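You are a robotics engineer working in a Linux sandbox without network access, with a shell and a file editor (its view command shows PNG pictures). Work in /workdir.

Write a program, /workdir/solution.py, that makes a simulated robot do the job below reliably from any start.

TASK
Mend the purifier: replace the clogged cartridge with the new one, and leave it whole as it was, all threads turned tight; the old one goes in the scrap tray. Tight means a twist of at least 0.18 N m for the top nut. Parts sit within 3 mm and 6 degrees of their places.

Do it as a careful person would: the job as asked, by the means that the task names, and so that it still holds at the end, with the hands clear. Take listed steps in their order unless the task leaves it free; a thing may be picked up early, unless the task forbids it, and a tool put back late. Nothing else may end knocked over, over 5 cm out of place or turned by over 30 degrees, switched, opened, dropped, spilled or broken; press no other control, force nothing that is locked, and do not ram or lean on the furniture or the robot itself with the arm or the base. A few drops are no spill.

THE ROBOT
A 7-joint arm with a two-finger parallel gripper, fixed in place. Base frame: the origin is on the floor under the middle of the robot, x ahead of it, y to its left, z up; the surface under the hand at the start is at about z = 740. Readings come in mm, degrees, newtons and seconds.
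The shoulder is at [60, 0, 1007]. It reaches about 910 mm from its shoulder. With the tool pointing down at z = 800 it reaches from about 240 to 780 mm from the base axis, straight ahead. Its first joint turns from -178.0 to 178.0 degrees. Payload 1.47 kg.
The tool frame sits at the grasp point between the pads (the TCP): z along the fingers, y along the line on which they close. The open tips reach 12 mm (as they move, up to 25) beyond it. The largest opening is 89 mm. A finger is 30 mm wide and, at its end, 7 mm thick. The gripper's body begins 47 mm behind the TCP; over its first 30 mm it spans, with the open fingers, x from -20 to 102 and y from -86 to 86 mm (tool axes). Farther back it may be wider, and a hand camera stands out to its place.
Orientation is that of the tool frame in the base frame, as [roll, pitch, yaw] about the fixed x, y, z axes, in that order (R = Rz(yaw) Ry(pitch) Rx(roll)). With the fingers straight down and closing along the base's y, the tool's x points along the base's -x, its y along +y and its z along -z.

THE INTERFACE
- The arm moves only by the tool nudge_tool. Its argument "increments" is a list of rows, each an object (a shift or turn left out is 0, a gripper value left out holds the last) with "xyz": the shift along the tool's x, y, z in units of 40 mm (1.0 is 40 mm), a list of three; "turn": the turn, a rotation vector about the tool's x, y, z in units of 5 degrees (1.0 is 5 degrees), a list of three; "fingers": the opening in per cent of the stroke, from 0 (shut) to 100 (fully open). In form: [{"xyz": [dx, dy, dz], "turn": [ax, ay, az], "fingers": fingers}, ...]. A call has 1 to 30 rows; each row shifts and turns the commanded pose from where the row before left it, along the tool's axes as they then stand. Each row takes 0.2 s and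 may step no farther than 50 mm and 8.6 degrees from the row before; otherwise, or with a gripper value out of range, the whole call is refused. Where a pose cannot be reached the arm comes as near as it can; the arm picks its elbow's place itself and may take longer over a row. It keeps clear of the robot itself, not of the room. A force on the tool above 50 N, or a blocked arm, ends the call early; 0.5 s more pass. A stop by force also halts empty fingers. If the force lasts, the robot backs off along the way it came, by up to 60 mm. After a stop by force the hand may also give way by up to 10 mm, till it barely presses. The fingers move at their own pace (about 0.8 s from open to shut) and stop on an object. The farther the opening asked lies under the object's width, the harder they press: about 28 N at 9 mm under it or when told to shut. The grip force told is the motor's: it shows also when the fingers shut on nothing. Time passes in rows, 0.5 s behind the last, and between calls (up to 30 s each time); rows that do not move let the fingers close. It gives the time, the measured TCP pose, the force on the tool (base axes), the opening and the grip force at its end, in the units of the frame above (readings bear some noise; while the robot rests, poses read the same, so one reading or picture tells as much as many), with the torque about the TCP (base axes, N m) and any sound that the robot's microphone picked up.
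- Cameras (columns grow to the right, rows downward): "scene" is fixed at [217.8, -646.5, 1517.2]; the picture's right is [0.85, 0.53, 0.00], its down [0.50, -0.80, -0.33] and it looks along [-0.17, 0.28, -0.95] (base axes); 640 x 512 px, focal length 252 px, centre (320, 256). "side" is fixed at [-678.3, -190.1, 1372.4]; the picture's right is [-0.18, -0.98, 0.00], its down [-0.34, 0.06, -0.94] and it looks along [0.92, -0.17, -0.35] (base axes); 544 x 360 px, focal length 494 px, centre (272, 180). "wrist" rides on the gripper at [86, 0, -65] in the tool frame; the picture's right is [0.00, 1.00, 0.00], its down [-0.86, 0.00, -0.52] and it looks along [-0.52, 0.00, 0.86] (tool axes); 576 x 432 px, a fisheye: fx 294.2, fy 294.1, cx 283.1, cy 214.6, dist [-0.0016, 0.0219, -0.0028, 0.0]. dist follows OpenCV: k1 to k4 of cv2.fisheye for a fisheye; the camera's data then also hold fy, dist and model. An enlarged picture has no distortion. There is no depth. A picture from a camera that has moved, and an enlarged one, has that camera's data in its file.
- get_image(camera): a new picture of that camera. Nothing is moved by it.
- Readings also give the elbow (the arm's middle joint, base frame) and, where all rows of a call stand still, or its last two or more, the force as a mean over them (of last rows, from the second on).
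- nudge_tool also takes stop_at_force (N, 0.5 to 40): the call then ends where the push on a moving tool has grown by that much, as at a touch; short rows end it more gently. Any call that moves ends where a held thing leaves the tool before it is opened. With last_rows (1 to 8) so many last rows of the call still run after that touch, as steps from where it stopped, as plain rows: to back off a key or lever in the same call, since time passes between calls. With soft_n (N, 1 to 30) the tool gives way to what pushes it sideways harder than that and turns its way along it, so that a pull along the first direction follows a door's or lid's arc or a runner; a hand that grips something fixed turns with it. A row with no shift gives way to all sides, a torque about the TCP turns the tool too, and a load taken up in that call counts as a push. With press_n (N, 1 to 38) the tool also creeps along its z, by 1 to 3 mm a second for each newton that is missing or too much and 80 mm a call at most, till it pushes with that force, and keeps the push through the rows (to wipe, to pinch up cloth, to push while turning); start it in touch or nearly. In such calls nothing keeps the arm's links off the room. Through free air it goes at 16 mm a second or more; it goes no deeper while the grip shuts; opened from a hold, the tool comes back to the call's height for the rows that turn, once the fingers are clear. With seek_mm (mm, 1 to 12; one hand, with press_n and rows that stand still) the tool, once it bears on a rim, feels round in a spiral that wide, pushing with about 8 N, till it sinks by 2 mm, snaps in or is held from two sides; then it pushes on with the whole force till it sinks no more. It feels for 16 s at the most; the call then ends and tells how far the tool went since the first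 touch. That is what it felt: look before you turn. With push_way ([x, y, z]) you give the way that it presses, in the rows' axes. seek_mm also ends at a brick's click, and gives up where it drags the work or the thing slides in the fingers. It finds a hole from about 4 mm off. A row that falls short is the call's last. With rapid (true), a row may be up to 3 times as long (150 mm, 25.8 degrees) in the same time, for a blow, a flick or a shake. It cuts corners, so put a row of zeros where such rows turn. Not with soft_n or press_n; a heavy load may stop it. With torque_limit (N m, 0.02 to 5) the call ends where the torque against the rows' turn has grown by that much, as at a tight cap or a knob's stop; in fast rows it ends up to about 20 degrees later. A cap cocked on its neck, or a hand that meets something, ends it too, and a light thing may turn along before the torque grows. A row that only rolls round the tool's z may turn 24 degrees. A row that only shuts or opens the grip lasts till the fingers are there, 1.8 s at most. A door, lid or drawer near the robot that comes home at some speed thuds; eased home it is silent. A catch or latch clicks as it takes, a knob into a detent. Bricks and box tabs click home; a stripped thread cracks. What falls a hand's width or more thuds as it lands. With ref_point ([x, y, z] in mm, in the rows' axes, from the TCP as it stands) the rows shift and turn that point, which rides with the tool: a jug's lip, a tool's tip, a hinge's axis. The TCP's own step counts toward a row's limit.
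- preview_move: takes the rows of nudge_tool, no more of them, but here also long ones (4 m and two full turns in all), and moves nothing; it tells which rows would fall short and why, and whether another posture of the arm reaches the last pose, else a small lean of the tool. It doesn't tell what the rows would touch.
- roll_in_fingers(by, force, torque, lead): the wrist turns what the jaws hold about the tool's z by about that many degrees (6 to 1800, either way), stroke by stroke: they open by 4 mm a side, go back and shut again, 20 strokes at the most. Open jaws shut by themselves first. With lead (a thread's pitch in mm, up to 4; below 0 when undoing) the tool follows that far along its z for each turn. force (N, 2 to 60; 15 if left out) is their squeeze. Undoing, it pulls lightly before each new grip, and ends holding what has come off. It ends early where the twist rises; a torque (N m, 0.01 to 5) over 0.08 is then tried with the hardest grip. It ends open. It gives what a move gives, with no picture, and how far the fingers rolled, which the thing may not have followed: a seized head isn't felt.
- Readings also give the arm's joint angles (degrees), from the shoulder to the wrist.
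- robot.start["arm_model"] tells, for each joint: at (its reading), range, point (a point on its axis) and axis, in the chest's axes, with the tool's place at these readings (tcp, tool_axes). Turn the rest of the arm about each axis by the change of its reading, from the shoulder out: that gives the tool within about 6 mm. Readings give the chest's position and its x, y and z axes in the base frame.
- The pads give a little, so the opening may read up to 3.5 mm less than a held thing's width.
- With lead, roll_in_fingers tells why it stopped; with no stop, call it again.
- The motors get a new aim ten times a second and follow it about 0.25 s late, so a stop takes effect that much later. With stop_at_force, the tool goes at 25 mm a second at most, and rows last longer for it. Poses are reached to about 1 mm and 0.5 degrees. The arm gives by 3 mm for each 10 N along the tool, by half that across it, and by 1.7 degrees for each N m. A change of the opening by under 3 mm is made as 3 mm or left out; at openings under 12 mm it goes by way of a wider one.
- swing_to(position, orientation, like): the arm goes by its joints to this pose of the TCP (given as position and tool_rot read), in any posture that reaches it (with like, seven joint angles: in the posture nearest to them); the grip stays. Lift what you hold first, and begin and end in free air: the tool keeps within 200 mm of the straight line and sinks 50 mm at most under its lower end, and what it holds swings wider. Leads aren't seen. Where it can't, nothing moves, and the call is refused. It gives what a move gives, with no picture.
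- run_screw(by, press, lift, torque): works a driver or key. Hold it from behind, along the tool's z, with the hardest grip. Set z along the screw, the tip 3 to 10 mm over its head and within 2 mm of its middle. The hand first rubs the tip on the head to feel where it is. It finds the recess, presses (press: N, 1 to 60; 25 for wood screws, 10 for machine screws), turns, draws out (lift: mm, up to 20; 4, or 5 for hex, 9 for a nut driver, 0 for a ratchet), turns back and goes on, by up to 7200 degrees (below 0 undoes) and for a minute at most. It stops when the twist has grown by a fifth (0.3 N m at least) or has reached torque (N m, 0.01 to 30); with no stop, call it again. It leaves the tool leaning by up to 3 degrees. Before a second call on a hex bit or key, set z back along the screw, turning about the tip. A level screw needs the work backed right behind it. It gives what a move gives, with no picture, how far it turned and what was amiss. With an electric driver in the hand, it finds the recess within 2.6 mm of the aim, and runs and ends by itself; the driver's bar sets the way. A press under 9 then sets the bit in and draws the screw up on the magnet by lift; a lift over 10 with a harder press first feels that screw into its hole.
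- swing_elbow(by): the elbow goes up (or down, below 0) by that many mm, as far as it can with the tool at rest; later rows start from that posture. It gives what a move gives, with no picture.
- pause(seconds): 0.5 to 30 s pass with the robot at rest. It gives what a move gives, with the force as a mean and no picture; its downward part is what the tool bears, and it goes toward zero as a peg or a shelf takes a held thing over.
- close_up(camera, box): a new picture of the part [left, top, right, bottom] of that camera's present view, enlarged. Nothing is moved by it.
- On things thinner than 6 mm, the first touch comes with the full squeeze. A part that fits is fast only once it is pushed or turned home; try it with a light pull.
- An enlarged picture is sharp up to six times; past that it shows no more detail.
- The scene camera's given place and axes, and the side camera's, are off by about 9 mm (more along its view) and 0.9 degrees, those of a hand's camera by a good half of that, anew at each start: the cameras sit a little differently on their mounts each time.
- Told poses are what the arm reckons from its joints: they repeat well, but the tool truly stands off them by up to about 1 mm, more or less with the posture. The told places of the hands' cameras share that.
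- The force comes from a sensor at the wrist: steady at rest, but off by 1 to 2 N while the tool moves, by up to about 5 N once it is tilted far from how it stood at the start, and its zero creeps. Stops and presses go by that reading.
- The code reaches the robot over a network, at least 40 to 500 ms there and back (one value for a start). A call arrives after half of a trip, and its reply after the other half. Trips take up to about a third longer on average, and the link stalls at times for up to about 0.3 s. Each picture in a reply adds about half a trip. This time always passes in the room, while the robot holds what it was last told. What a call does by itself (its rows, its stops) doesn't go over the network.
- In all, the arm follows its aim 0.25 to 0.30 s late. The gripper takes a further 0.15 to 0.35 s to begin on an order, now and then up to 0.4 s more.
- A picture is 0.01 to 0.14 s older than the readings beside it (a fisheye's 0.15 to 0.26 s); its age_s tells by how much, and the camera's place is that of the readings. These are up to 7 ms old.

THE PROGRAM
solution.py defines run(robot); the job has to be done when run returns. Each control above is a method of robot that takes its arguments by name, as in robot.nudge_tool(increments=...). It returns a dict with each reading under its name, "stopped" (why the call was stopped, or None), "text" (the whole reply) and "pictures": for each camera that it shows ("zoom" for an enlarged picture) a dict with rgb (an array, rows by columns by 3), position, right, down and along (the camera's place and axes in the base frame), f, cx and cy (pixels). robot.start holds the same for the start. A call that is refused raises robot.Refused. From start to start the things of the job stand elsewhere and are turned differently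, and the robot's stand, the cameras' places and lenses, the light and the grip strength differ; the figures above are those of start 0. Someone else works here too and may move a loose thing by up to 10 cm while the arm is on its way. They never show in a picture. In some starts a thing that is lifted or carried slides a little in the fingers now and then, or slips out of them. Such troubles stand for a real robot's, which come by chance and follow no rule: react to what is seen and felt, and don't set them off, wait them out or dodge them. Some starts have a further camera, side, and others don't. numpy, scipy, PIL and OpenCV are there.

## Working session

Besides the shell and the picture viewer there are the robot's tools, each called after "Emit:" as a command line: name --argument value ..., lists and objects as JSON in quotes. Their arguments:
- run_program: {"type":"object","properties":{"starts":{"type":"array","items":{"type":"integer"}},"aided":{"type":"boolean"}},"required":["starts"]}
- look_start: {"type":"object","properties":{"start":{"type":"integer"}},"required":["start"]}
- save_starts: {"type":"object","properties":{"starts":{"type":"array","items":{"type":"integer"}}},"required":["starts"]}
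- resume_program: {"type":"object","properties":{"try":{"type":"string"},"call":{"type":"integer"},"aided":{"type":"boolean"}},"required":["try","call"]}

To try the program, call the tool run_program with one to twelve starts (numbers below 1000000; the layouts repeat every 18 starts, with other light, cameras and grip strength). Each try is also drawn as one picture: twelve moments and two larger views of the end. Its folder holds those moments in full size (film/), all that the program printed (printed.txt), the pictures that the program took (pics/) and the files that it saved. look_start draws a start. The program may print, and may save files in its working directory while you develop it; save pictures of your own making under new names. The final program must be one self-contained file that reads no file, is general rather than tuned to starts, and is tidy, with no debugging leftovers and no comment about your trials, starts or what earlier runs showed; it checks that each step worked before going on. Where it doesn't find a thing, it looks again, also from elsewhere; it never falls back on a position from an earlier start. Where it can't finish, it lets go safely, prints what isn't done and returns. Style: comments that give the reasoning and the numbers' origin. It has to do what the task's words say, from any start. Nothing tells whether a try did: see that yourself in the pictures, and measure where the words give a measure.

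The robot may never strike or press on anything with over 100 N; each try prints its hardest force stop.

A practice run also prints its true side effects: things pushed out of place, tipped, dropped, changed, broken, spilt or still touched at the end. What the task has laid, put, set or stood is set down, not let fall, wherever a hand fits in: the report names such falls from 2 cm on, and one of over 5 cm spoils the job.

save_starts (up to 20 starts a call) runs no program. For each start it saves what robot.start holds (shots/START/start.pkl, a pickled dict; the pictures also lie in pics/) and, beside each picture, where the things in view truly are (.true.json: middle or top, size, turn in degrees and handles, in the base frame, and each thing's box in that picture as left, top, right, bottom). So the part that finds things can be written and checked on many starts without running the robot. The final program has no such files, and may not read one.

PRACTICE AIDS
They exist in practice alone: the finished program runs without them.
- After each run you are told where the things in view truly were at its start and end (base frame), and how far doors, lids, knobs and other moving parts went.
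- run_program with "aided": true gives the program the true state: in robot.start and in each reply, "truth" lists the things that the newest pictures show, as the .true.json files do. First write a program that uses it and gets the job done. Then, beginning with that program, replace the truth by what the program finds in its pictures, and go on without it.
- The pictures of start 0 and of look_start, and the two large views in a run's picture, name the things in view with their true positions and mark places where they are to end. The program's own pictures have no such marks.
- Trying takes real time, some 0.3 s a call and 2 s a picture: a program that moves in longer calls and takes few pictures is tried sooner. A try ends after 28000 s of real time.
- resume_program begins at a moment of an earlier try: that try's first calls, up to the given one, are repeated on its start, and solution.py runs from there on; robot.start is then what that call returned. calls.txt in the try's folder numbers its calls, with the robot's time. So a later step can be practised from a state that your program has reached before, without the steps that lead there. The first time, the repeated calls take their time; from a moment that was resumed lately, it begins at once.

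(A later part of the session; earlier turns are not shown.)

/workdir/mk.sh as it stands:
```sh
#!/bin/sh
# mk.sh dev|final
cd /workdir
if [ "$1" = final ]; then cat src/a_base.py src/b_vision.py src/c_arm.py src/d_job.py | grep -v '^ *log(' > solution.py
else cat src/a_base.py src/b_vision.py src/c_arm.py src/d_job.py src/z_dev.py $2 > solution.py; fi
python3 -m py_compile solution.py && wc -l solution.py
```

```bash
cd /workdir && sed -n 1,420p src/d_job.py
```

```text
# ----------------------------------------------------------------------------------------- job

HOVER = 45          # with the TCP so high over a thing, the finger tips clear it by 20 mm
SPARE = 16          # the fingers open by so much more than a part's width
STAND_OFF = 75      # from so far short of a place, the camera sees it past the held part
STEEPEST = 60       # the lean at which the wrist still clears the table, with the tips on it
LOW, HIGH = 260, 430    # the TCP's heights for a look at one part, and at all that is in reach
PITCH = 1.25        # the rod is 8 mm thick, with a metric thread
THREAD_TOP = 167    # the nut's boss takes 4 mm of the rod before its thread begins
TIGHT = 0.4         # N m: twice what is asked for, since the wrist's reading is noisy
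ATTEMPTS = 10


class Job:
    def __init__(self, robot):
        self.robot, self.arm = robot, Arm(robot)
        # Leaning by 30 degrees, the hand keeps its body clear of the rod and its camera looks
        # straight down. The nut is held upright, to be turned by the last joint. Each grip is
        # as deep as the rod, or what lies under the part, allows.
        self.old, self.new = (
            Part(name, cartridge_shape(colour), 40, 82, 49.6, 30, (0, 76), (90,))
            for name, colour in (("clogged cartridge", BROWN), ("new cartridge", PALE)))
        self.plate = Part("pressure plate", PLATE, 116, 35, 26, 30, (0, 4), (124.5, 180))
        self.housing = Part("housing", HOUSING, 32, 100, 72, 30, (0, 110), (90, 180))
        self.nut = Part("top nut", NUT, 160, 26.5, 35.4, 0, (4, 19), (90, 180))
        self.parts = [self.old, self.new, self.plate, self.housing, self.nut]
        self.stack = [self.old, self.plate, self.housing, self.nut]
        self.table = TABLE_Z
        self.rod = self.base_axes = self.tray = self.floor_plan = None
        self.held = self.grip = self.hold = None    # the part, its grip, and its pose in tool axes
        self.mount = np.zeros(6)
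        self.tone = table_tone(robot.start["pictures"]["wrist"])
        self.lens = View(robot.start["pictures"]["wrist"], None)
        self.lens_pose = self.arm.tcp, self.arm.axes

    def loose(self, without=None):
        """The parts that are known to stand or lie about."""
        return [part for part in self.parts
                if part not in (*self.stack, self.held, without) and part.foot is not None]

    def on_rod(self, part):
        # The housing can hang 10 mm to a side; a part beside the seat is over 40 mm away.
        return apart(part.foot, self.rod) < 15

    def in_tray(self, part):
        # In a corner of the tray a cartridge is 42 mm from the middle; outside, 80 at least.
        return self.tray is not None and apart(part.middle(), self.tray) < 45

    # ---- looking

    def view(self, picture):
        if self.tone is None:
            self.tone = table_tone(picture)
        hand = self.arm.tcp, self.arm.axes, self.arm.opening
        return View(picture, np.zeros(3) if self.tone is None else self.tone, self.mount, hand)

    def wide(self):
        return self.view(self.robot.get_image(camera="wrist")["pictures"]["wrist"])

    def zoom(self, point, radius):
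        """An enlarged picture of the ball round a point."""
        tcp, axes = self.lens_pose
        same = tcp + axes @ ((point - self.arm.tcp) @ self.arm.axes)
        half = min(radius * self.lens.scale(same), 200)
        middle = np.clip(self.lens.project(same), half, self.lens.size - half)
        box = [int(value) for value in (*(middle - half), *(middle + half))]
        return self.view(self.robot.close_up(camera="wrist", box=box)["pictures"]["zoom"])

    def look_down(self, point, height):
        """A picture from straight over a point, or from as near to that as the arm gets."""
        axes = hand_axes(azimuth_of(point), 30)
        self.travel(at_height(point - axes @ CAMERA, self.table + height), axes,
                    None if self.held else FULLY_OPEN)
        return self.wide()

    def lookout(self, azimuth):
        """The pose from which the camera takes in all of the table that the arm reaches that way."""
        return at_height(SHOULDER + 480 * heading(azimuth), self.table + HIGH), hand_axes(azimuth, 30)

    def bearings(self):
        """Directions to look in: first beside the tray, if a fixed camera shows it, then all round."""
        first = azimuth_of(self.arm.tcp)
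        for name, picture in self.robot.start["pictures"].items():
            tone = table_tone(picture)
            if name != "side" and tone is not None:
                reds = patches(View(picture, tone), RED, at_height(SHOULDER, self.table), 900, 10)
                if reds and len(reds[0]) > 50:      # a third of the tray's area
                    first = azimuth_of(reds[0].mean(0)) - 25
                    break
        return [first + turn for turn in (0, 45, -45, 90, -90) if abs(first + turn) < 130]

    def survey(self):
        """Find the purifier, and from over it the tray, the new cartridge and the free table."""
        for azimuth in self.bearings():
            self.arm.swing(*self.lookout(azimuth))
            view = self.wide()
            seen = find(view, stacked(self.stack), at_height(view.eye, self.table) + square(420), 0.4)
            if seen and self.confirm(seen.foot, view):
                return
        raise Stuck("the purifier was not found")

    def confirm(self, foot, overview):
        """Look closely at the purifier's top, and learn from it how the camera truly sits."""
        whole, azimuth = stacked(self.stack), azimuth_of(foot)
        top = self.nut.seat + self.nut.height
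        self.arm.move((short_of(foot, 30) + (top + 56) * UP, hand_axes(azimuth, 30)))
        views = [self.zoom(foot + top * UP, 70)]
        seen = best_of(find(views[0], whole, foot + rise * UP + square(25), 0.4)
                       for rise in (-8, -4, 0, 4, 8))
        if not seen:
            return False
        # The camera's error turns with the hand, while the purifier stays: that tells them apart.
        foot = at_height(seen.foot, self.table)
        self.arm.move((short_of(foot, 20) + (top + 36) * UP, hand_axes(azimuth)))
        for roll in (0, -120, 240):
            if roll:
                self.arm.roll(roll)
            views.append(self.zoom(foot + self.nut.seat * UP, 62))
        self.arm.roll(-120)
        seen, mount = calibrate([overview] + views, whole, foot)
        if seen.merit < 0.4:
            return False
        self.mount, self.rod, self.table = mount, seen.foot, seen.foot[2]
        self.base_axes = base_axes(overview, self.rod)
        self.floor_plan = overview
        self.tray = find_tray(overview, self.rod, 600)
        seen = find(overview, self.new.shape, self.rod + square(500))
        self.new.foot = seen and seen.foot
        return True

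    def search(self, near):
        """Pictures from ever farther up and round a point, each with the square that it covers."""
        places = [(near, LOW), (near, HIGH)]
        for turn, reach in ((0, 600), (-30, 520), (30, 520), (0, 430), (-60, 520), (60, 520)):
            places.append((SHOULDER + reach * heading(azimuth_of(self.rod) + turn), HIGH))
        for point, height in places:
            reach = 160 if height == LOW else 420
            yield self.look_down(point, height), at_height(point, self.table), reach

    def check_rod(self, view):
        """See in a close view that the purifier stands where it did; follow it if not."""
        shape = stacked(self.stack)
        seen = find(view, shape, self.rod + square(12), 0.35)
        if seen:
            # The parts have up to 2 mm of play on the rod, and one view errs by 1 mm.
            if apart(seen.foot, self.rod) > 3:
                self.rod = seen.foot
            return
        for view, around, reach in self.search(self.rod):
            seen = find(view, shape, around + square(reach))
            if seen:
                self.rod = seen.foot
                raise Mishap("the purifier was not seen in its place")
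        raise Stuck("the purifier does not look as it should")

    def locate_tray(self, near):
        for view, around, reach in self.search(near):
            self.tray = find_tray(view, around, reach + 100)
            if self.tray is not None:
                return
        raise Stuck("the scrap tray was not found")

    def spot(self, part, view, places):
        """A sighting of a part that may have fallen: on the rod, or any way up on these places."""
        if not find(view, stacked(self.stack), self.rod + square(4)):
            # It has slid down to its seat, or its lowest solid rests on the rod's tip.
            levels = part.seat, ROD_TOP - part.shape.solids[0][1]
            seen = best_of(find(view, part.shape, self.rod + level * UP + square(8), 0.6)
                           for level in levels)
            if seen and apart(seen.foot, self.rod) < 15:
                return seen
        local = ((places - self.rod) @ self.base_axes)[:, :2, None]
        on_base = (np.diff(np.sign(local - BASE_SPANS)) != 0).all((1, 2))
        # Anywhere else, table or tray must show round it: that rules out the floor and the leaflet.
        shown = view.colour_at(places[:, None] + ring(part.height / 2 + 30, 0, 12))
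        on_table = (shown & (GREEN | RED) > 0).sum(1) > 0.4 * np.maximum((shown > 0).sum(1), 6)
        free = (on_base | on_table) & (apart(places, self.rod) > 40)
        return find_any_way_up(view, part, (places + np.outer(on_base, BASE_TOP * UP))[free])

    def locate(self, part):
        """Find a part that is not known to be on the rod, and which way up it is."""
        sightings, examined = [], [self.rod]
        for view, around, reach in self.search(self.rod if part.foot is None else part.middle()):
            places = around + square(reach)
            seen = None if part.fallen else find(view, part.shape, places, 0.7)
            if not seen:
                part.fallen = True
                fresh = apart(places[:, None], np.array(examined)).min(1) > 30
                seen = self.spot(part, view, places[fresh])
            # Which way up a thing is shows only from close over it.
            if seen and part.fallen and (reach > 160 or apart(seen.foot, around) > 100):
                examined.append(seen.foot + seen.axes[:, 2] * part.height / 2)
                view = self.look_down(examined[-1], LOW)
                seen = self.spot(part, view, at_height(examined[-1], self.table) + square(100))
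            sightings.append(seen)
            if seen and seen.merit > 0.7:       # other things look like it by up to 0.6
                break
        seen = best_of(sightings)
        log("located", part.name, seen and (seen.foot, seen.axes[:, 2], round(float(seen.merit), 2)))
        if not seen:
            raise Stuck(f"the {part.name} was not found")
        part.foot, part.axes = seen.foot, seen.axes
        if part.fallen:
            # What has moved this part may have moved its neighbours too.
            for other in self.loose(without=part):
                seen = find(view, other.shape, other.foot + square(100), 0.75)
                if seen:
                    other.foot = seen.foot

    def sight(self, part):
        """Look closely at a part from just over it. Tell whether it is where it was thought."""
        view = self.zoom(part.head(), part.radius + 35)
        seen = find(view, part.shape, part.foot + square(12), 0.4)
        # The nut's flutes blur its outline by 2 mm in so close a view.
        if seen and (part is not self.nut or apart(seen.foot, part.foot) > 3):
            part.foot = seen.foot
        if not seen and part in self.stack:
            self.check_rod(view)
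        return seen is not None

    # ---- keeping clear

    def posts(self, without=None):
        """What stands on the table, as upright cylinders: rows of x, y, radius and top."""
        def of_purifier(spans, radius, height):
            places = self.rod[:2] + lattice(2 * radius / 1.5, *spans) @ self.base_axes[:2, :2].T
            return [(*place, radius, self.table + height) for place in places]

        inner = [(low + 12, high - 12) for low, high in BASE_SPANS]
        posts = of_purifier(inner, 17, BASE_TOP) + of_purifier(TAP_SPANS, 9, ROD_TOP)
        posts.append((*self.rod[:2], self.housing.radius, self.table + ROD_TOP))
        if self.tray is not None:
            posts.append((*self.tray[:2], math.hypot(*TRAY_SIZE) / 2, self.table + TRAY_RIM))
        posts += [(*part.middle()[:2], part.radius, part.summit()) for part in self.loose(without)]
        return np.array(posts)

    def room(self, tcp, axes, opening, posts):
        """The least distance between the hand in this pose and the posts."""
        points = (tcp + hand_points(opening) @ axes.T)[:, None]
        return np.maximum(apart(points, posts) - posts[:, 2], points[..., 2] - posts[:, 3]).min()

    def clear_height(self, axes):
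        """The TCP's height at which the hand and what it holds pass over the purifier."""
        top = self.nut.seat + self.nut.height if self.nut in self.stack else ROD_TOP
        below = 29 if self.held is None else max(29, self.hang(axes))    # 29: a leaning finger tip
        return self.table + top + 10 + below

    def rise(self, level):
        arm = self.arm
        if arm.tcp[2] < level - 2:
            arm.move((arm.model.nearest(at_height(arm.tcp, level), arm.axes), arm.axes))

    def travel(self, tcp, axes, opening=None):
        """Go up, across and down to a pose; down by feel, in case something has come in the way."""
        arm = self.arm
        level = max(self.clear_height(arm.axes), self.clear_height(axes))
        over = arm.model.nearest(at_height(tcp, max(level, tcp[2])), axes)
        self.rise(level)
        # The shortest turn might lead the last joint against its stop.
        unwind = arm.model.posture(over, axes)[6] - arm.joints[6]
        if abs(unwind) > 120:
            arm.roll(unwind)
        arm.move((over, axes), opening=opening)
        if tcp[2] < level - 2 and not arm.feel(arm.model.nearest(tcp, axes), 8, gentle=2):
            raise Mishap("something is in the hand's way")

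    def straighten(self):
        """Long turning lets the elbow drift sideways: bring it up again, high over the table."""
        if abs(self.arm.joints[2]) > 20:
            pose = self.lookout(azimuth_of(self.rod))
            self.travel(*pose)
            self.arm.swing(*pose)

    def way_in(self, part):
        """The best grip on a part that the arm reaches and that leaves room for the hand."""
        posts = self.posts(without=part)

        def worth(grip):
            room = 15 if self.on_rod(part) else self.room(grip.tcp, grip.axes, grip.width + SPARE, posts)
            repeats = sum(np.linalg.norm(turn_of(grip.axes.T @ axes)) < 25 for axes in part.balked)
            return min(room, 15) - grip.cost - 8 * repeats

        for grip in sorted(grips(part), key=worth, reverse=True):
            if self.arm.model.reaches(grip.tcp, grip.axes):
                return grip
        raise Stuck(f"the {part.name} is out of reach")

    def free_sites(self):
        """Places for the held part on the bare table, the nearest to the purifier first."""
        part, posts = self.held, self.posts()
        sites = self.rod + square(400, 20)
        # The arm reaches this belt at every lean; a steep lean needs room for the wrist before
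        # it, and a part on its side needs room beyond it for the hand that leans back.
        nearest, farthest = (470, 600) if self.grip.proper else (490, 570)
        margin = 40 if (self.pose_for(self.rod)[1] @ self.hold.axes)[2, 2] > 0.6 else 110
        reach = apart(sites, SHOULDER)
        sites = sites[(reach > nearest) & (reach < farthest)]
        for other in self.loose():
            # Fingers and links span up to 86 mm to a side; 140 also leaves room for the neighbour.
            sites = sites[apart(sites, other.middle()) > 140]
        sites = sites[(apart(sites[:, None], posts) - posts[:, 2]).min(1) > part.radius + margin]
        around = np.vstack([ring(radius, 0, 16) for radius in (20, 45, 70)])
        shown = self.floor_plan.colour_at(sites[:, None] + around)
        sites = sites[((shown == GREEN) | (shown == 0)).mean(1) > 0.97]
        tried = []
        for site in sorted(sites, key=lambda site: apart(site, self.rod)):
            pose = self.pose_for(site)
            if all(apart(site, other) > 60 for other in tried) and self.arm.model.reaches(*pose) \
                    and self.room(*pose, self.arm.opening + SPARE, posts) > 25:
                tried.append(site)
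                yield site

    # ---- holding

    def take(self, part):
        """Get a part into the hand, upright and in its proper grip, and lift it."""
        # An upturned part takes two quarter turns, and one that lies awkwardly one move more.
        for _ in range(6):
            if self.held:
                if self.grip.proper:
                    return
                self.put_aside(part)
            self.straighten()
            if part in self.stack:
                part.foot, part.axes = self.rod + part.seat * UP, UPRIGHT
            else:
                self.locate(part)
            if part is self.old and self.in_tray(part):
                return
            self.pick(part, self.way_in(part))
        raise Mishap(f"the {part.name} does not stay upright")

    def pick(self, part, grip):
        arm, thought = self.arm, part.foot
        top = max(part.summit(), self.table + ROD_TOP) if self.on_rod(part) else part.summit()
        log("grip", part.name, grip.tcp, grip.axes[:, 2], grip.proper, grip.cost)
        part.balked.append(grip.axes)
        self.travel(at_height(grip.tcp, top + HOVER), grip.axes, grip.width + SPARE)
        # A hand that leans back to a fallen part sees only its shaded side; the grip will tell.
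        if part.axes[2, 2] > 0.9 and not self.sight(part):
            part.balked.pop()
            raise Mishap(f"the {part.name} is not where it was")
        tcp = grip.tcp + part.foot - thought
        arm.settle(at_height(tcp, top + HOVER - 12), grip.axes)
        # The tips may meet a floor that is a little higher than the table, such as the tray's.
        if not arm.feel(tcp, 5, gentle=4) and arm.tcp[2] > tcp[2] + 4:
            raise Mishap(f"the fingers met something on their way to the {part.name}")
        if part is self.nut and self.on_rod(part):
            self.unscrew()
        if not arm.close(grip.width):
            raise Mishap(f"the fingers did not close on the {part.name}")
        self.held, self.grip, part.balked = part, grip, []
        self.hold = Sighting(*self.centred(part))
        if part in self.stack:
            self.stack.remove(part)
        if not arm.feel(arm.tcp + 6 * UP, 6):
            self.release()
            raise Mishap(f"the {part.name} is stuck")
        if self.on_rod(part):
            self.draw_off()

    def centred(self, part):
        """A part's pose in tool axes once the fingers have lined it up between them."""
        head = (part.head() - self.arm.tcp) @ self.arm.axes * [1, 0, 1]
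        axis = unit(part.axes[:, 2] @ self.arm.axes * [1, 0, 1])
        return head - part.height * axis, np.c_[np.cross([0, 1, 0], axis), [0, 1, 0], axis]

    def draw_off(self):
        """Lift the held part straight off the rod. It may slide down in the fingers meanwhile."""
        arm = self.arm
        for _ in range(3):
            missing = self.table + ROD_TOP + 8 - self.underside()
            if missing < 3:
                return
            arm.move((arm.tcp + missing * UP, arm.axes))
            self.check_hold()

    def hang(self, axes):
        """How far the held part reaches below the TCP with the hand turned this way."""
        return self.held.overhang(axes @ self.hold.axes) - (axes @ self.hold.foot)[2]

    def underside(self):
        return self.arm.tcp[2] - self.hang(self.arm.axes)

    def check_hold(self):
        """See how the part lies in the fingers. Between the pads it can shift and tip."""
        arm, part = self.arm, self.held
        foot, axes = arm.tcp + arm.axes @ self.hold.foot, arm.axes @ self.hold.axes
        view = self.zoom(foot + axes @ (part.height * UP), part.radius + 25)
        tries = []
        for tip in range(-30, 31, 6):
            tipped = turned(tip * arm.axes[:, 1]) @ axes
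            start = foot + (axes - tipped) @ (part.height * UP)
            shifts = lattice(1.5, (-21, 21), (0, 0), (-9, 24)) @ arm.axes.T
            score, start = slide(view, part.shape, start, tipped, shifts)
            tries.append((score, start, tipped))
        same = fit(view, part.shape, foot, axes, (2, 0.5, 2, 0, 0, 0), arm.axes)
        moved = best_of(fit(view, part.shape, start, tipped, (3, 0.5, 3, 0, 5, 0), arm.axes)
                        for _, start, tipped in sorted(tries, key=lambda entry: -entry[0])[:3])
        log("hold", part.name, same, moved, foot, axes, arm)
        # One view errs by up to 3 mm along its line of sight, so smaller shifts are not believed.
        if moved.merit > max(same.merit + 0.15, 0.5) and np.linalg.norm(moved.foot - foot) > 4:
            self.hold = Sighting((moved.foot - arm.tcp) @ arm.axes, arm.axes.T @ moved.axes)

    def pose_for(self, place):
        """The hand's pose that holds the part on a place: upright, or as near to it as it rests."""
        part, axis = self.held, self.hold.axes[:, 2]
        lean = (math.degrees(math.atan2(axis[0], -axis[2])) + 90) % 360 - 90
        # Let go at a tilt, it rights itself as long as its head is over its foot's circle.
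        while lean > STEEPEST + math.degrees(math.atan2(part.radius, part.height)):
            lean -= 90
        axes = hand_axes(azimuth_of(place), min(lean, STEEPEST))
        return part.foot_on(place, axes @ self.hold.axes) - axes @ self.hold.foot, axes

    def carry(self, place):
        self.travel(*self.pose_for(place))

    def lower(self, level):
        """Lower the held part till it bears on something, and tell how far over a level that is."""
        if self.arm.feel(self.arm.tcp + (level - 7 - self.underside()) * UP, 4, gentle=14):
```

```bash
cd /workdir && sed -n '421,$p' src/d_job.py
```

```text
            raise Mishap(f"there is nothing under the {self.held.name}")
        log("gap", self.held.name, self.underside() - level)
        return self.underside() - level

    def release(self):
        """Open the fingers and draw them up off the part."""
        arm, part = self.arm, self.held
        part.foot, part.axes = arm.tcp + arm.axes @ self.hold.foot, arm.axes @ self.hold.axes
        self.held = None
        arm.open(arm.opening + SPARE)
        self.rise(part.summit() + HOVER)

    def set_down(self, place):
        """Put the held part on a flat place."""
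        part = self.held
        self.carry(place + 35 * UP)
        # At the steepest lean the finger tips meet the table up to 10 mm before a flat part.
        if self.lower(place[2]) > 12:
            self.check_hold()
            if self.underside() > place[2] + 12:
                raise Mishap(f"the {part.name} did not come down on its place")
        self.release()
        part.fallen = part.axes[2, 2] < 0.98
        if not part.fallen:
            part.foot, part.axes = at_height(part.foot, place[2]), UPRIGHT
            if not self.sight(part):
                raise Mishap(f"the {part.name} does not stand where it was put")

    # ---- the steps

    def put_aside(self, part):
        for _, site in zip(range(5), self.free_sites()):
            if not self.grip.proper:        # the part then blocks the view of the site
                return self.set_down(site)
            self.carry(short_of(site, STAND_OFF) + (ROD_TOP + 10) * UP)
            around = np.vstack([ring(radius, 0, 24) for radius in (10, 25, 40)])
            shown = self.wide().colour_at(site + around)
            if ((shown == GREEN) | (shown == 0)).mean() > 0.9:
                return self.set_down(site)
        raise Stuck(f"there is no free place for the {part.name}")

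    def scrap(self, part):
        near = self.rod if self.tray is None else self.tray
        # The whole tray shows past the cartridge from twice the usual stand-off.
        self.carry(at_height(short_of(near, 2 * STAND_OFF), self.table + ROD_TOP + 10))
        self.tray = find_tray(self.wide(), at_height(near, self.table), 260)
        if self.tray is None:
            self.locate_tray(short_of(near, STAND_OFF))
        self.set_down(self.tray)

    def thread_on(self, part):
        """Lower the held part over the rod on to its seat, and screw it home if it is the nut."""
        arm, tip = self.arm, self.table + ROD_TOP
        self.carry(at_height(short_of(self.rod, STAND_OFF), tip + 10))
        self.check_rod(self.zoom(at_height(self.rod, tip - 40), 75))
        self.check_hold()
        self.carry(at_height(self.rod, tip + 10))
        arm.settle(*self.pose_for(at_height(self.rod, tip + 8)))
        # On the rod's tip even the nut stays 4 mm too high.
        level = self.table + (THREAD_TOP if part is self.nut else part.seat)
        if self.lower(level) > 2:
            arm.seek()
            if self.lower(level) > 2.5:
                self.check_hold()
        if self.underside() > level + 2.5:
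            self.draw_off()
            self.put_aside(part)
            raise Mishap(f"the {part.name} did not go down over the rod")
        if part is self.nut:
            self.screw()
        else:
            self.release()
        part.foot, part.axes = self.rod + part.seat * UP, UPRIGHT
        if not self.sight(part):
            raise Mishap(f"the {part.name} does not sit in its place")
        self.stack.append(part)

    def unscrew(self):
        """Undo the nut between the fingers, till it comes off its thread."""
        for _ in range(6):      # a call turns it by about 1000 degrees, and it needs 2200
            self.arm.twist(by=-1800, lead=-PITCH)
            log("roll", self.arm.reply["fingers rolled"], self.arm.reply["strokes"])
            if "come off" in self.arm.stopped:
                self.nut.foot = self.arm.tcp - self.nut.grip * UP
                return
        raise Mishap("the nut does not come off")

    def screw(self):
        """Run the held nut down its thread and tighten it."""
        arm, nut = self.arm, self.nut
        self.held, nut.foot, nut.axes = None, self.rod + THREAD_TOP * UP, UPRIGHT
        if arm.axes[2, 2] > -0.999:
            # The nut has tipped in the fingers, and the hand must turn about the rod's own axis.
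            arm.open(nut.width + SPARE)
            arm.settle(nut.foot + nut.grip * UP, hand_axes(azimuth_of(self.rod)))
        angle = 0
        for _ in range(5):
            angle += arm.twist(by=1800, lead=PITCH, torque=TIGHT)
            log("roll", self.arm.reply["fingers rolled"], self.arm.reply["strokes"])
            if "rose to the torque" in arm.stopped:
                break
        else:
            raise Mishap("the nut does not take its thread")
        if angle / 360 * PITCH < THREAD_TOP - nut.seat - 2:
            raise Mishap("the nut is tight before it is down")
        # A fresh grip at the full depth must not get it any farther.
        arm.settle(self.rod + (nut.seat + nut.grip) * UP, arm.axes)
        for _ in range(3):
            if arm.twist(by=180, lead=PITCH, torque=TIGHT) < 30 and "rose to the torque" in arm.stopped:
                break
        else:
            raise Mishap("the nut does not get tight")
        arm.open(nut.width + 2 * SPARE)
        self.travel(self.rod + (nut.seat + nut.height + HOVER) * UP, hand_axes(azimuth_of(self.rod), 30))

    def shift(self, part, deliver):
        """Take a part and deliver it, starting afresh after a mishap."""
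        for _ in range(ATTEMPTS):
            try:
                self.take(part)
                if self.held:
                    deliver(part)
                return
            except Mishap as mishap:
                print(f"{part.name}: {mishap}")
                if self.held and not self.arm.holding:
                    self.held, part.foot, part.axes = None, at_height(self.arm.tcp, self.table), UPRIGHT
                if not self.held:
                    part.fallen = True
                    self.arm.open(self.arm.opening + SPARE)
        raise Stuck(f"the {part.name} could not be moved")

    def inspect(self):
        """See from above, with the hand clear, that the tray and the purifier are as they should be."""
        self.locate_tray(self.tray)
        self.locate(self.old)
        if not self.in_tray(self.old):
            self.shift(self.old, self.scrap)
        self.check_rod(self.look_down(self.rod, LOW))

    def steps(self):
        """The job, as descriptions and actions."""
        yield "find the purifier", self.survey
        for part in (self.nut, self.housing, self.plate):
            yield f"take off the {part.name}", partial(self.shift, part, self.put_aside)
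        yield "put the clogged cartridge in the scrap tray", partial(self.shift, self.old, self.scrap)
        for part in (self.new, self.plate, self.housing, self.nut):
            yield f"fit the {part.name}", partial(self.shift, part, self.thread_on)
        yield "check the result", self.inspect

    def give_up(self):
        """Set down what is held, on a free place or else where the hand is, and get clear."""
        def lower_here(_):
            self.lower(self.table)
            self.release()

        for let_go in (self.put_aside, lower_here):
            with suppress(Stuck, Mishap, self.robot.Refused):
                if self.arm.holding:
                    let_go(self.held)
        with suppress(Mishap, self.robot.Refused):
            self.rise(self.table + LOW)


def run(robot):
    job = Job(robot)
    steps = list(job.steps())
    for index, (_, action) in enumerate(steps):
        try:
            action()
        except (Stuck, Mishap, robot.Refused) as reason:
            job.give_up()
            print(f"Stopped: {reason}. Not done: {', '.join(name for name, _ in steps[index:])}.")
            return
    print("The purifier is mended.")
```

```bash
cd /workdir && ./mk.sh dev && ls runs | tail -5
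```

```text
1422 solution.py
018_start3
019_start0
019_start1
019_start2
019_start3
```

Emit:
run_program --starts '[0,1,2,3,4,5]' --aided true

```text
start 0: the program ran to its end; ended at 719 s after 188 calls; force stops 0; side effects: none; picture: runs/020_start0/film.png
truly, at the start (base frame, mm): new cartridge middle [208.0, -639.0, 778.0], turned 14.0 degrees; pressure plate middle [465.0, -465.0, 866.0], turned -135.0 degrees; filter housing middle [465.0, -465.0, 836.0], turned -135.0 degrees; top nut middle [465.0, -465.0, 910.0], turned -135.0 degrees; clogged cartridge middle [465.0, -465.0, 818.0], turned -135.0 degrees; scrap tray top [670.0, -260.0, 744.0], turned -135.0 degrees
truly, at the end (base frame, mm): new cartridge middle [466.0, -465.0, 818.0], turned 41.0 degrees; pressure plate middle [466.0, -465.0, 866.0], turned -134.0 degrees; filter housing middle [465.0, -466.0, 836.0], turned -135.0 degrees; top nut middle [465.0, -465.0, 910.0], turned -167.0 degrees; clogged cartridge middle [670.0, -259.0, 782.0], turned -109.0 degrees; scrap tray top [670.0, -260.0, 744.0], turned -135.0 degrees; purifier base middle [437.0, -508.0, 825.0], turned -135.0 degrees; leaflet middle [672.0, -640.0, 873.0], turned -152.0 degrees; scrap tray middle [670.0, -260.0, 752.0], turned -135.0 degrees
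[188] The purifier is mended.
calls 188, real 992 s

start 1: the program ran to its end; ended at 745 s after 190 calls; force stops 0; side effects: none; picture: runs/020_start1/film.png
truly, at the start (base frame, mm): new cartridge middle [231.0, -473.0, 778.0], turned 99.0 degrees; pressure plate middle [394.0, -607.0, 866.0], turned -135.0 degrees; filter housing middle [394.0, -607.0, 836.0], turned -135.0 degrees; top nut middle [394.0, -607.0, 910.0], turned -135.0 degrees; clogged cartridge middle [394.0, -607.0, 818.0], turned -135.0 degrees; scrap tray top [600.0, -402.0, 744.0], turned -135.0 degrees
truly, at the end (base frame, mm): new cartridge middle [394.0, -606.0, 818.0], turned 107.0 degrees; pressure plate middle [394.0, -607.0, 866.0], turned -135.0 degrees; filter housing middle [394.0, -608.0, 836.0], turned -136.0 degrees; top nut middle [394.0, -607.0, 910.0], turned -167.0 degrees; clogged cartridge middle [599.0, -402.0, 782.0], turned -111.0 degrees; scrap tray top [600.0, -402.0, 744.0], turned -135.0 degrees; purifier base middle [366.0, -649.0, 825.0], turned -135.0 degrees; leaflet middle [569.0, -793.0, 873.0], turned -131.0 degrees; scrap tray middle [600.0, -402.0, 752.0], turned -135.0 degrees
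[190] The purifier is mended.
calls 190, real 1026 s

start 2: the program ran to its end; ended at 702 s after 182 calls; force stops 0; side effects: none; picture: runs/020_start2/film.png
truly, at the start (base frame, mm): new cartridge middle [673.0, -275.0, 778.0], turned -101.0 degrees; pressure plate middle [658.0, -50.0, 866.0], turned -90.0 degrees; filter housing middle [658.0, -50.0, 836.0], turned -90.0 degrees; top nut middle [658.0, -50.0, 910.0], turned -90.0 degrees; clogged cartridge middle [658.0, -50.0, 818.0], turned -90.0 degrees; scrap tray top [658.0, 240.0, 744.0], turned -90.0 degrees; purifier base middle [668.0, -100.0, 825.0], turned -90.0 degrees
truly, at the end (base frame, mm): new cartridge middle [657.0, -49.0, 818.0], turned -122.0 degrees; pressure plate middle [657.0, -50.0, 866.0], turned -89.0 degrees; filter housing middle [658.0, -49.0, 836.0], turned -90.0 degrees; top nut middle [658.0, -50.0, 910.0], turned -119.0 degrees; clogged cartridge middle [656.0, 238.0, 782.0], turned -57.0 degrees; scrap tray top [658.0, 240.0, 744.0], turned -90.0 degrees; purifier base middle [668.0, -100.0, 825.0], turned -90.0 degrees; leaflet middle [875.0, -89.0, 873.0], turned -96.0 degrees; scrap tray middle [658.0, 240.0, 752.0], turned -90.0 degrees
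[182] The purifier is mended.
calls 182, real 1014 s

start 3: the program ran to its end; ended at 721 s after 189 calls; force stops 0; side effects: none; picture: runs/020_start3/film.png
truly, at the start (base frame, mm): new cartridge middle [507.0, -514.0, 778.0], turned -133.0 degrees; pressure plate middle [607.0, -324.0, 866.0], turned -135.0 degrees; filter housing middle [607.0, -324.0, 836.0], turned -135.0 degrees; top nut middle [607.0, -324.0, 910.0], turned -135.0 degrees; clogged cartridge middle [607.0, -324.0, 818.0], turned -135.0 degrees; scrap tray top [812.0, -119.0, 744.0], turned -135.0 degrees
truly, at the end (base frame, mm): new cartridge middle [607.0, -323.0, 818.0], turned 165.0 degrees; pressure plate middle [607.0, -323.0, 866.0], turned -135.0 degrees; filter housing middle [607.0, -323.0, 836.0], turned -134.0 degrees; top nut middle [607.0, -324.0, 910.0], turned -169.0 degrees; clogged cartridge middle [811.0, -119.0, 782.0], turned -113.0 degrees; scrap tray top [812.0, -119.0, 744.0], turned -135.0 degrees; purifier base middle [578.0, -366.0, 825.0], turned -135.0 degrees; leaflet middle [831.0, -498.0, 873.0], turned -144.0 degrees; scrap tray middle [812.0, -119.0, 752.0], turned -135.0 degrees
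[189] The purifier is mended.
calls 189, real 1042 s

start 4: the program ran to its end; ended at 749 s after 185 calls; force stops 0; side effects: none; picture: runs/020_start4/film.png
truly, at the start (base frame, mm): new cartridge middle [661.0, -229.0, 778.0], turned -34.0 degrees; pressure plate middle [658.0, 100.0, 866.0], turned -90.0 degrees; filter housing middle [658.0, 100.0, 836.0], turned -90.0 degrees; top nut middle [658.0, 100.0, 910.0], turned -90.0 degrees; clogged cartridge middle [658.0, 100.0, 818.0], turned -90.0 degrees; scrap tray top [658.0, 390.0, 744.0], turned -90.0 degrees
truly, at the end (base frame, mm): new cartridge middle [658.0, 100.0, 818.0], turned -4.0 degrees; pressure plate middle [659.0, 100.0, 866.0], turned -91.0 degrees; filter housing middle [658.0, 99.0, 836.0], turned -91.0 degrees; top nut middle [658.0, 100.0, 910.0], turned -127.0 degrees; clogged cartridge middle [658.0, 388.0, 782.0], turned -67.0 degrees; scrap tray top [658.0, 390.0, 744.0], turned -90.0 degrees; purifier base middle [668.0, 50.0, 825.0], turned -90.0 degrees; leaflet middle [902.0, 171.0, 873.0], turned -101.0 degrees; scrap tray middle [658.0, 390.0, 752.0], turned -90.0 degrees
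[185] The purifier is mended.
calls 185, real 1089 s

start 5: the program ran to its end; ended at 745 s after 188 calls; force stops 0; side effects: none; picture: runs/020_start5/film.png
truly, at the start (base frame, mm): new cartridge middle [713.0, -331.0, 778.0], turned -122.0 degrees; pressure plate middle [658.0, 0.0, 866.0], turned -90.0 degrees; filter housing middle [658.0, 0.0, 836.0], turned -90.0 degrees; top nut middle [658.0, 0.0, 910.0], turned -90.0 degrees; clogged cartridge middle [658.0, 0.0, 818.0], turned -90.0 degrees; scrap tray top [658.0, 290.0, 744.0], turned -90.0 degrees
truly, at the end (base frame, mm): new cartridge middle [658.0, 0.0, 818.0], turned -95.0 degrees; filter housing middle [658.0, 1.0, 836.0], turned -94.0 degrees; top nut middle [658.0, 0.0, 910.0], turned -131.0 degrees; clogged cartridge middle [658.0, 291.0, 782.0], turned -64.0 degrees; scrap tray top [658.0, 290.0, 744.0], turned -90.0 degrees; purifier base middle [668.0, -50.0, 825.0], turned -90.0 degrees; scrap tray middle [658.0, 290.0, 752.0], turned -90.0 degrees; leaflet middle [990.0, 86.0, 873.0], turned -82.0 degrees
[188] The purifier is mended.
calls 188, real 1062 s
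```

```bash
cd /workdir && ls runs | tail -7 && for s in 0 1 2 3 4 5; do echo "== $s"; grep -c . runs/020_start$s/log.txt; grep -E '^!!|OOR|thud|crack' runs/020_start$s/log.txt | cut -c1-200; done
```

```text
019_start3
020_start0
020_start1
020_start2
020_start3
020_start4
020_start5
== 0
260
!! The purifier is mended.
== 1
262
!! The purifier is mended.
== 2
254
!! The purifier is mended.
== 3
261
!! The purifier is mended.
== 4
258
!! The purifier is mended.
== 5
261
!! The purifier is mended.
```

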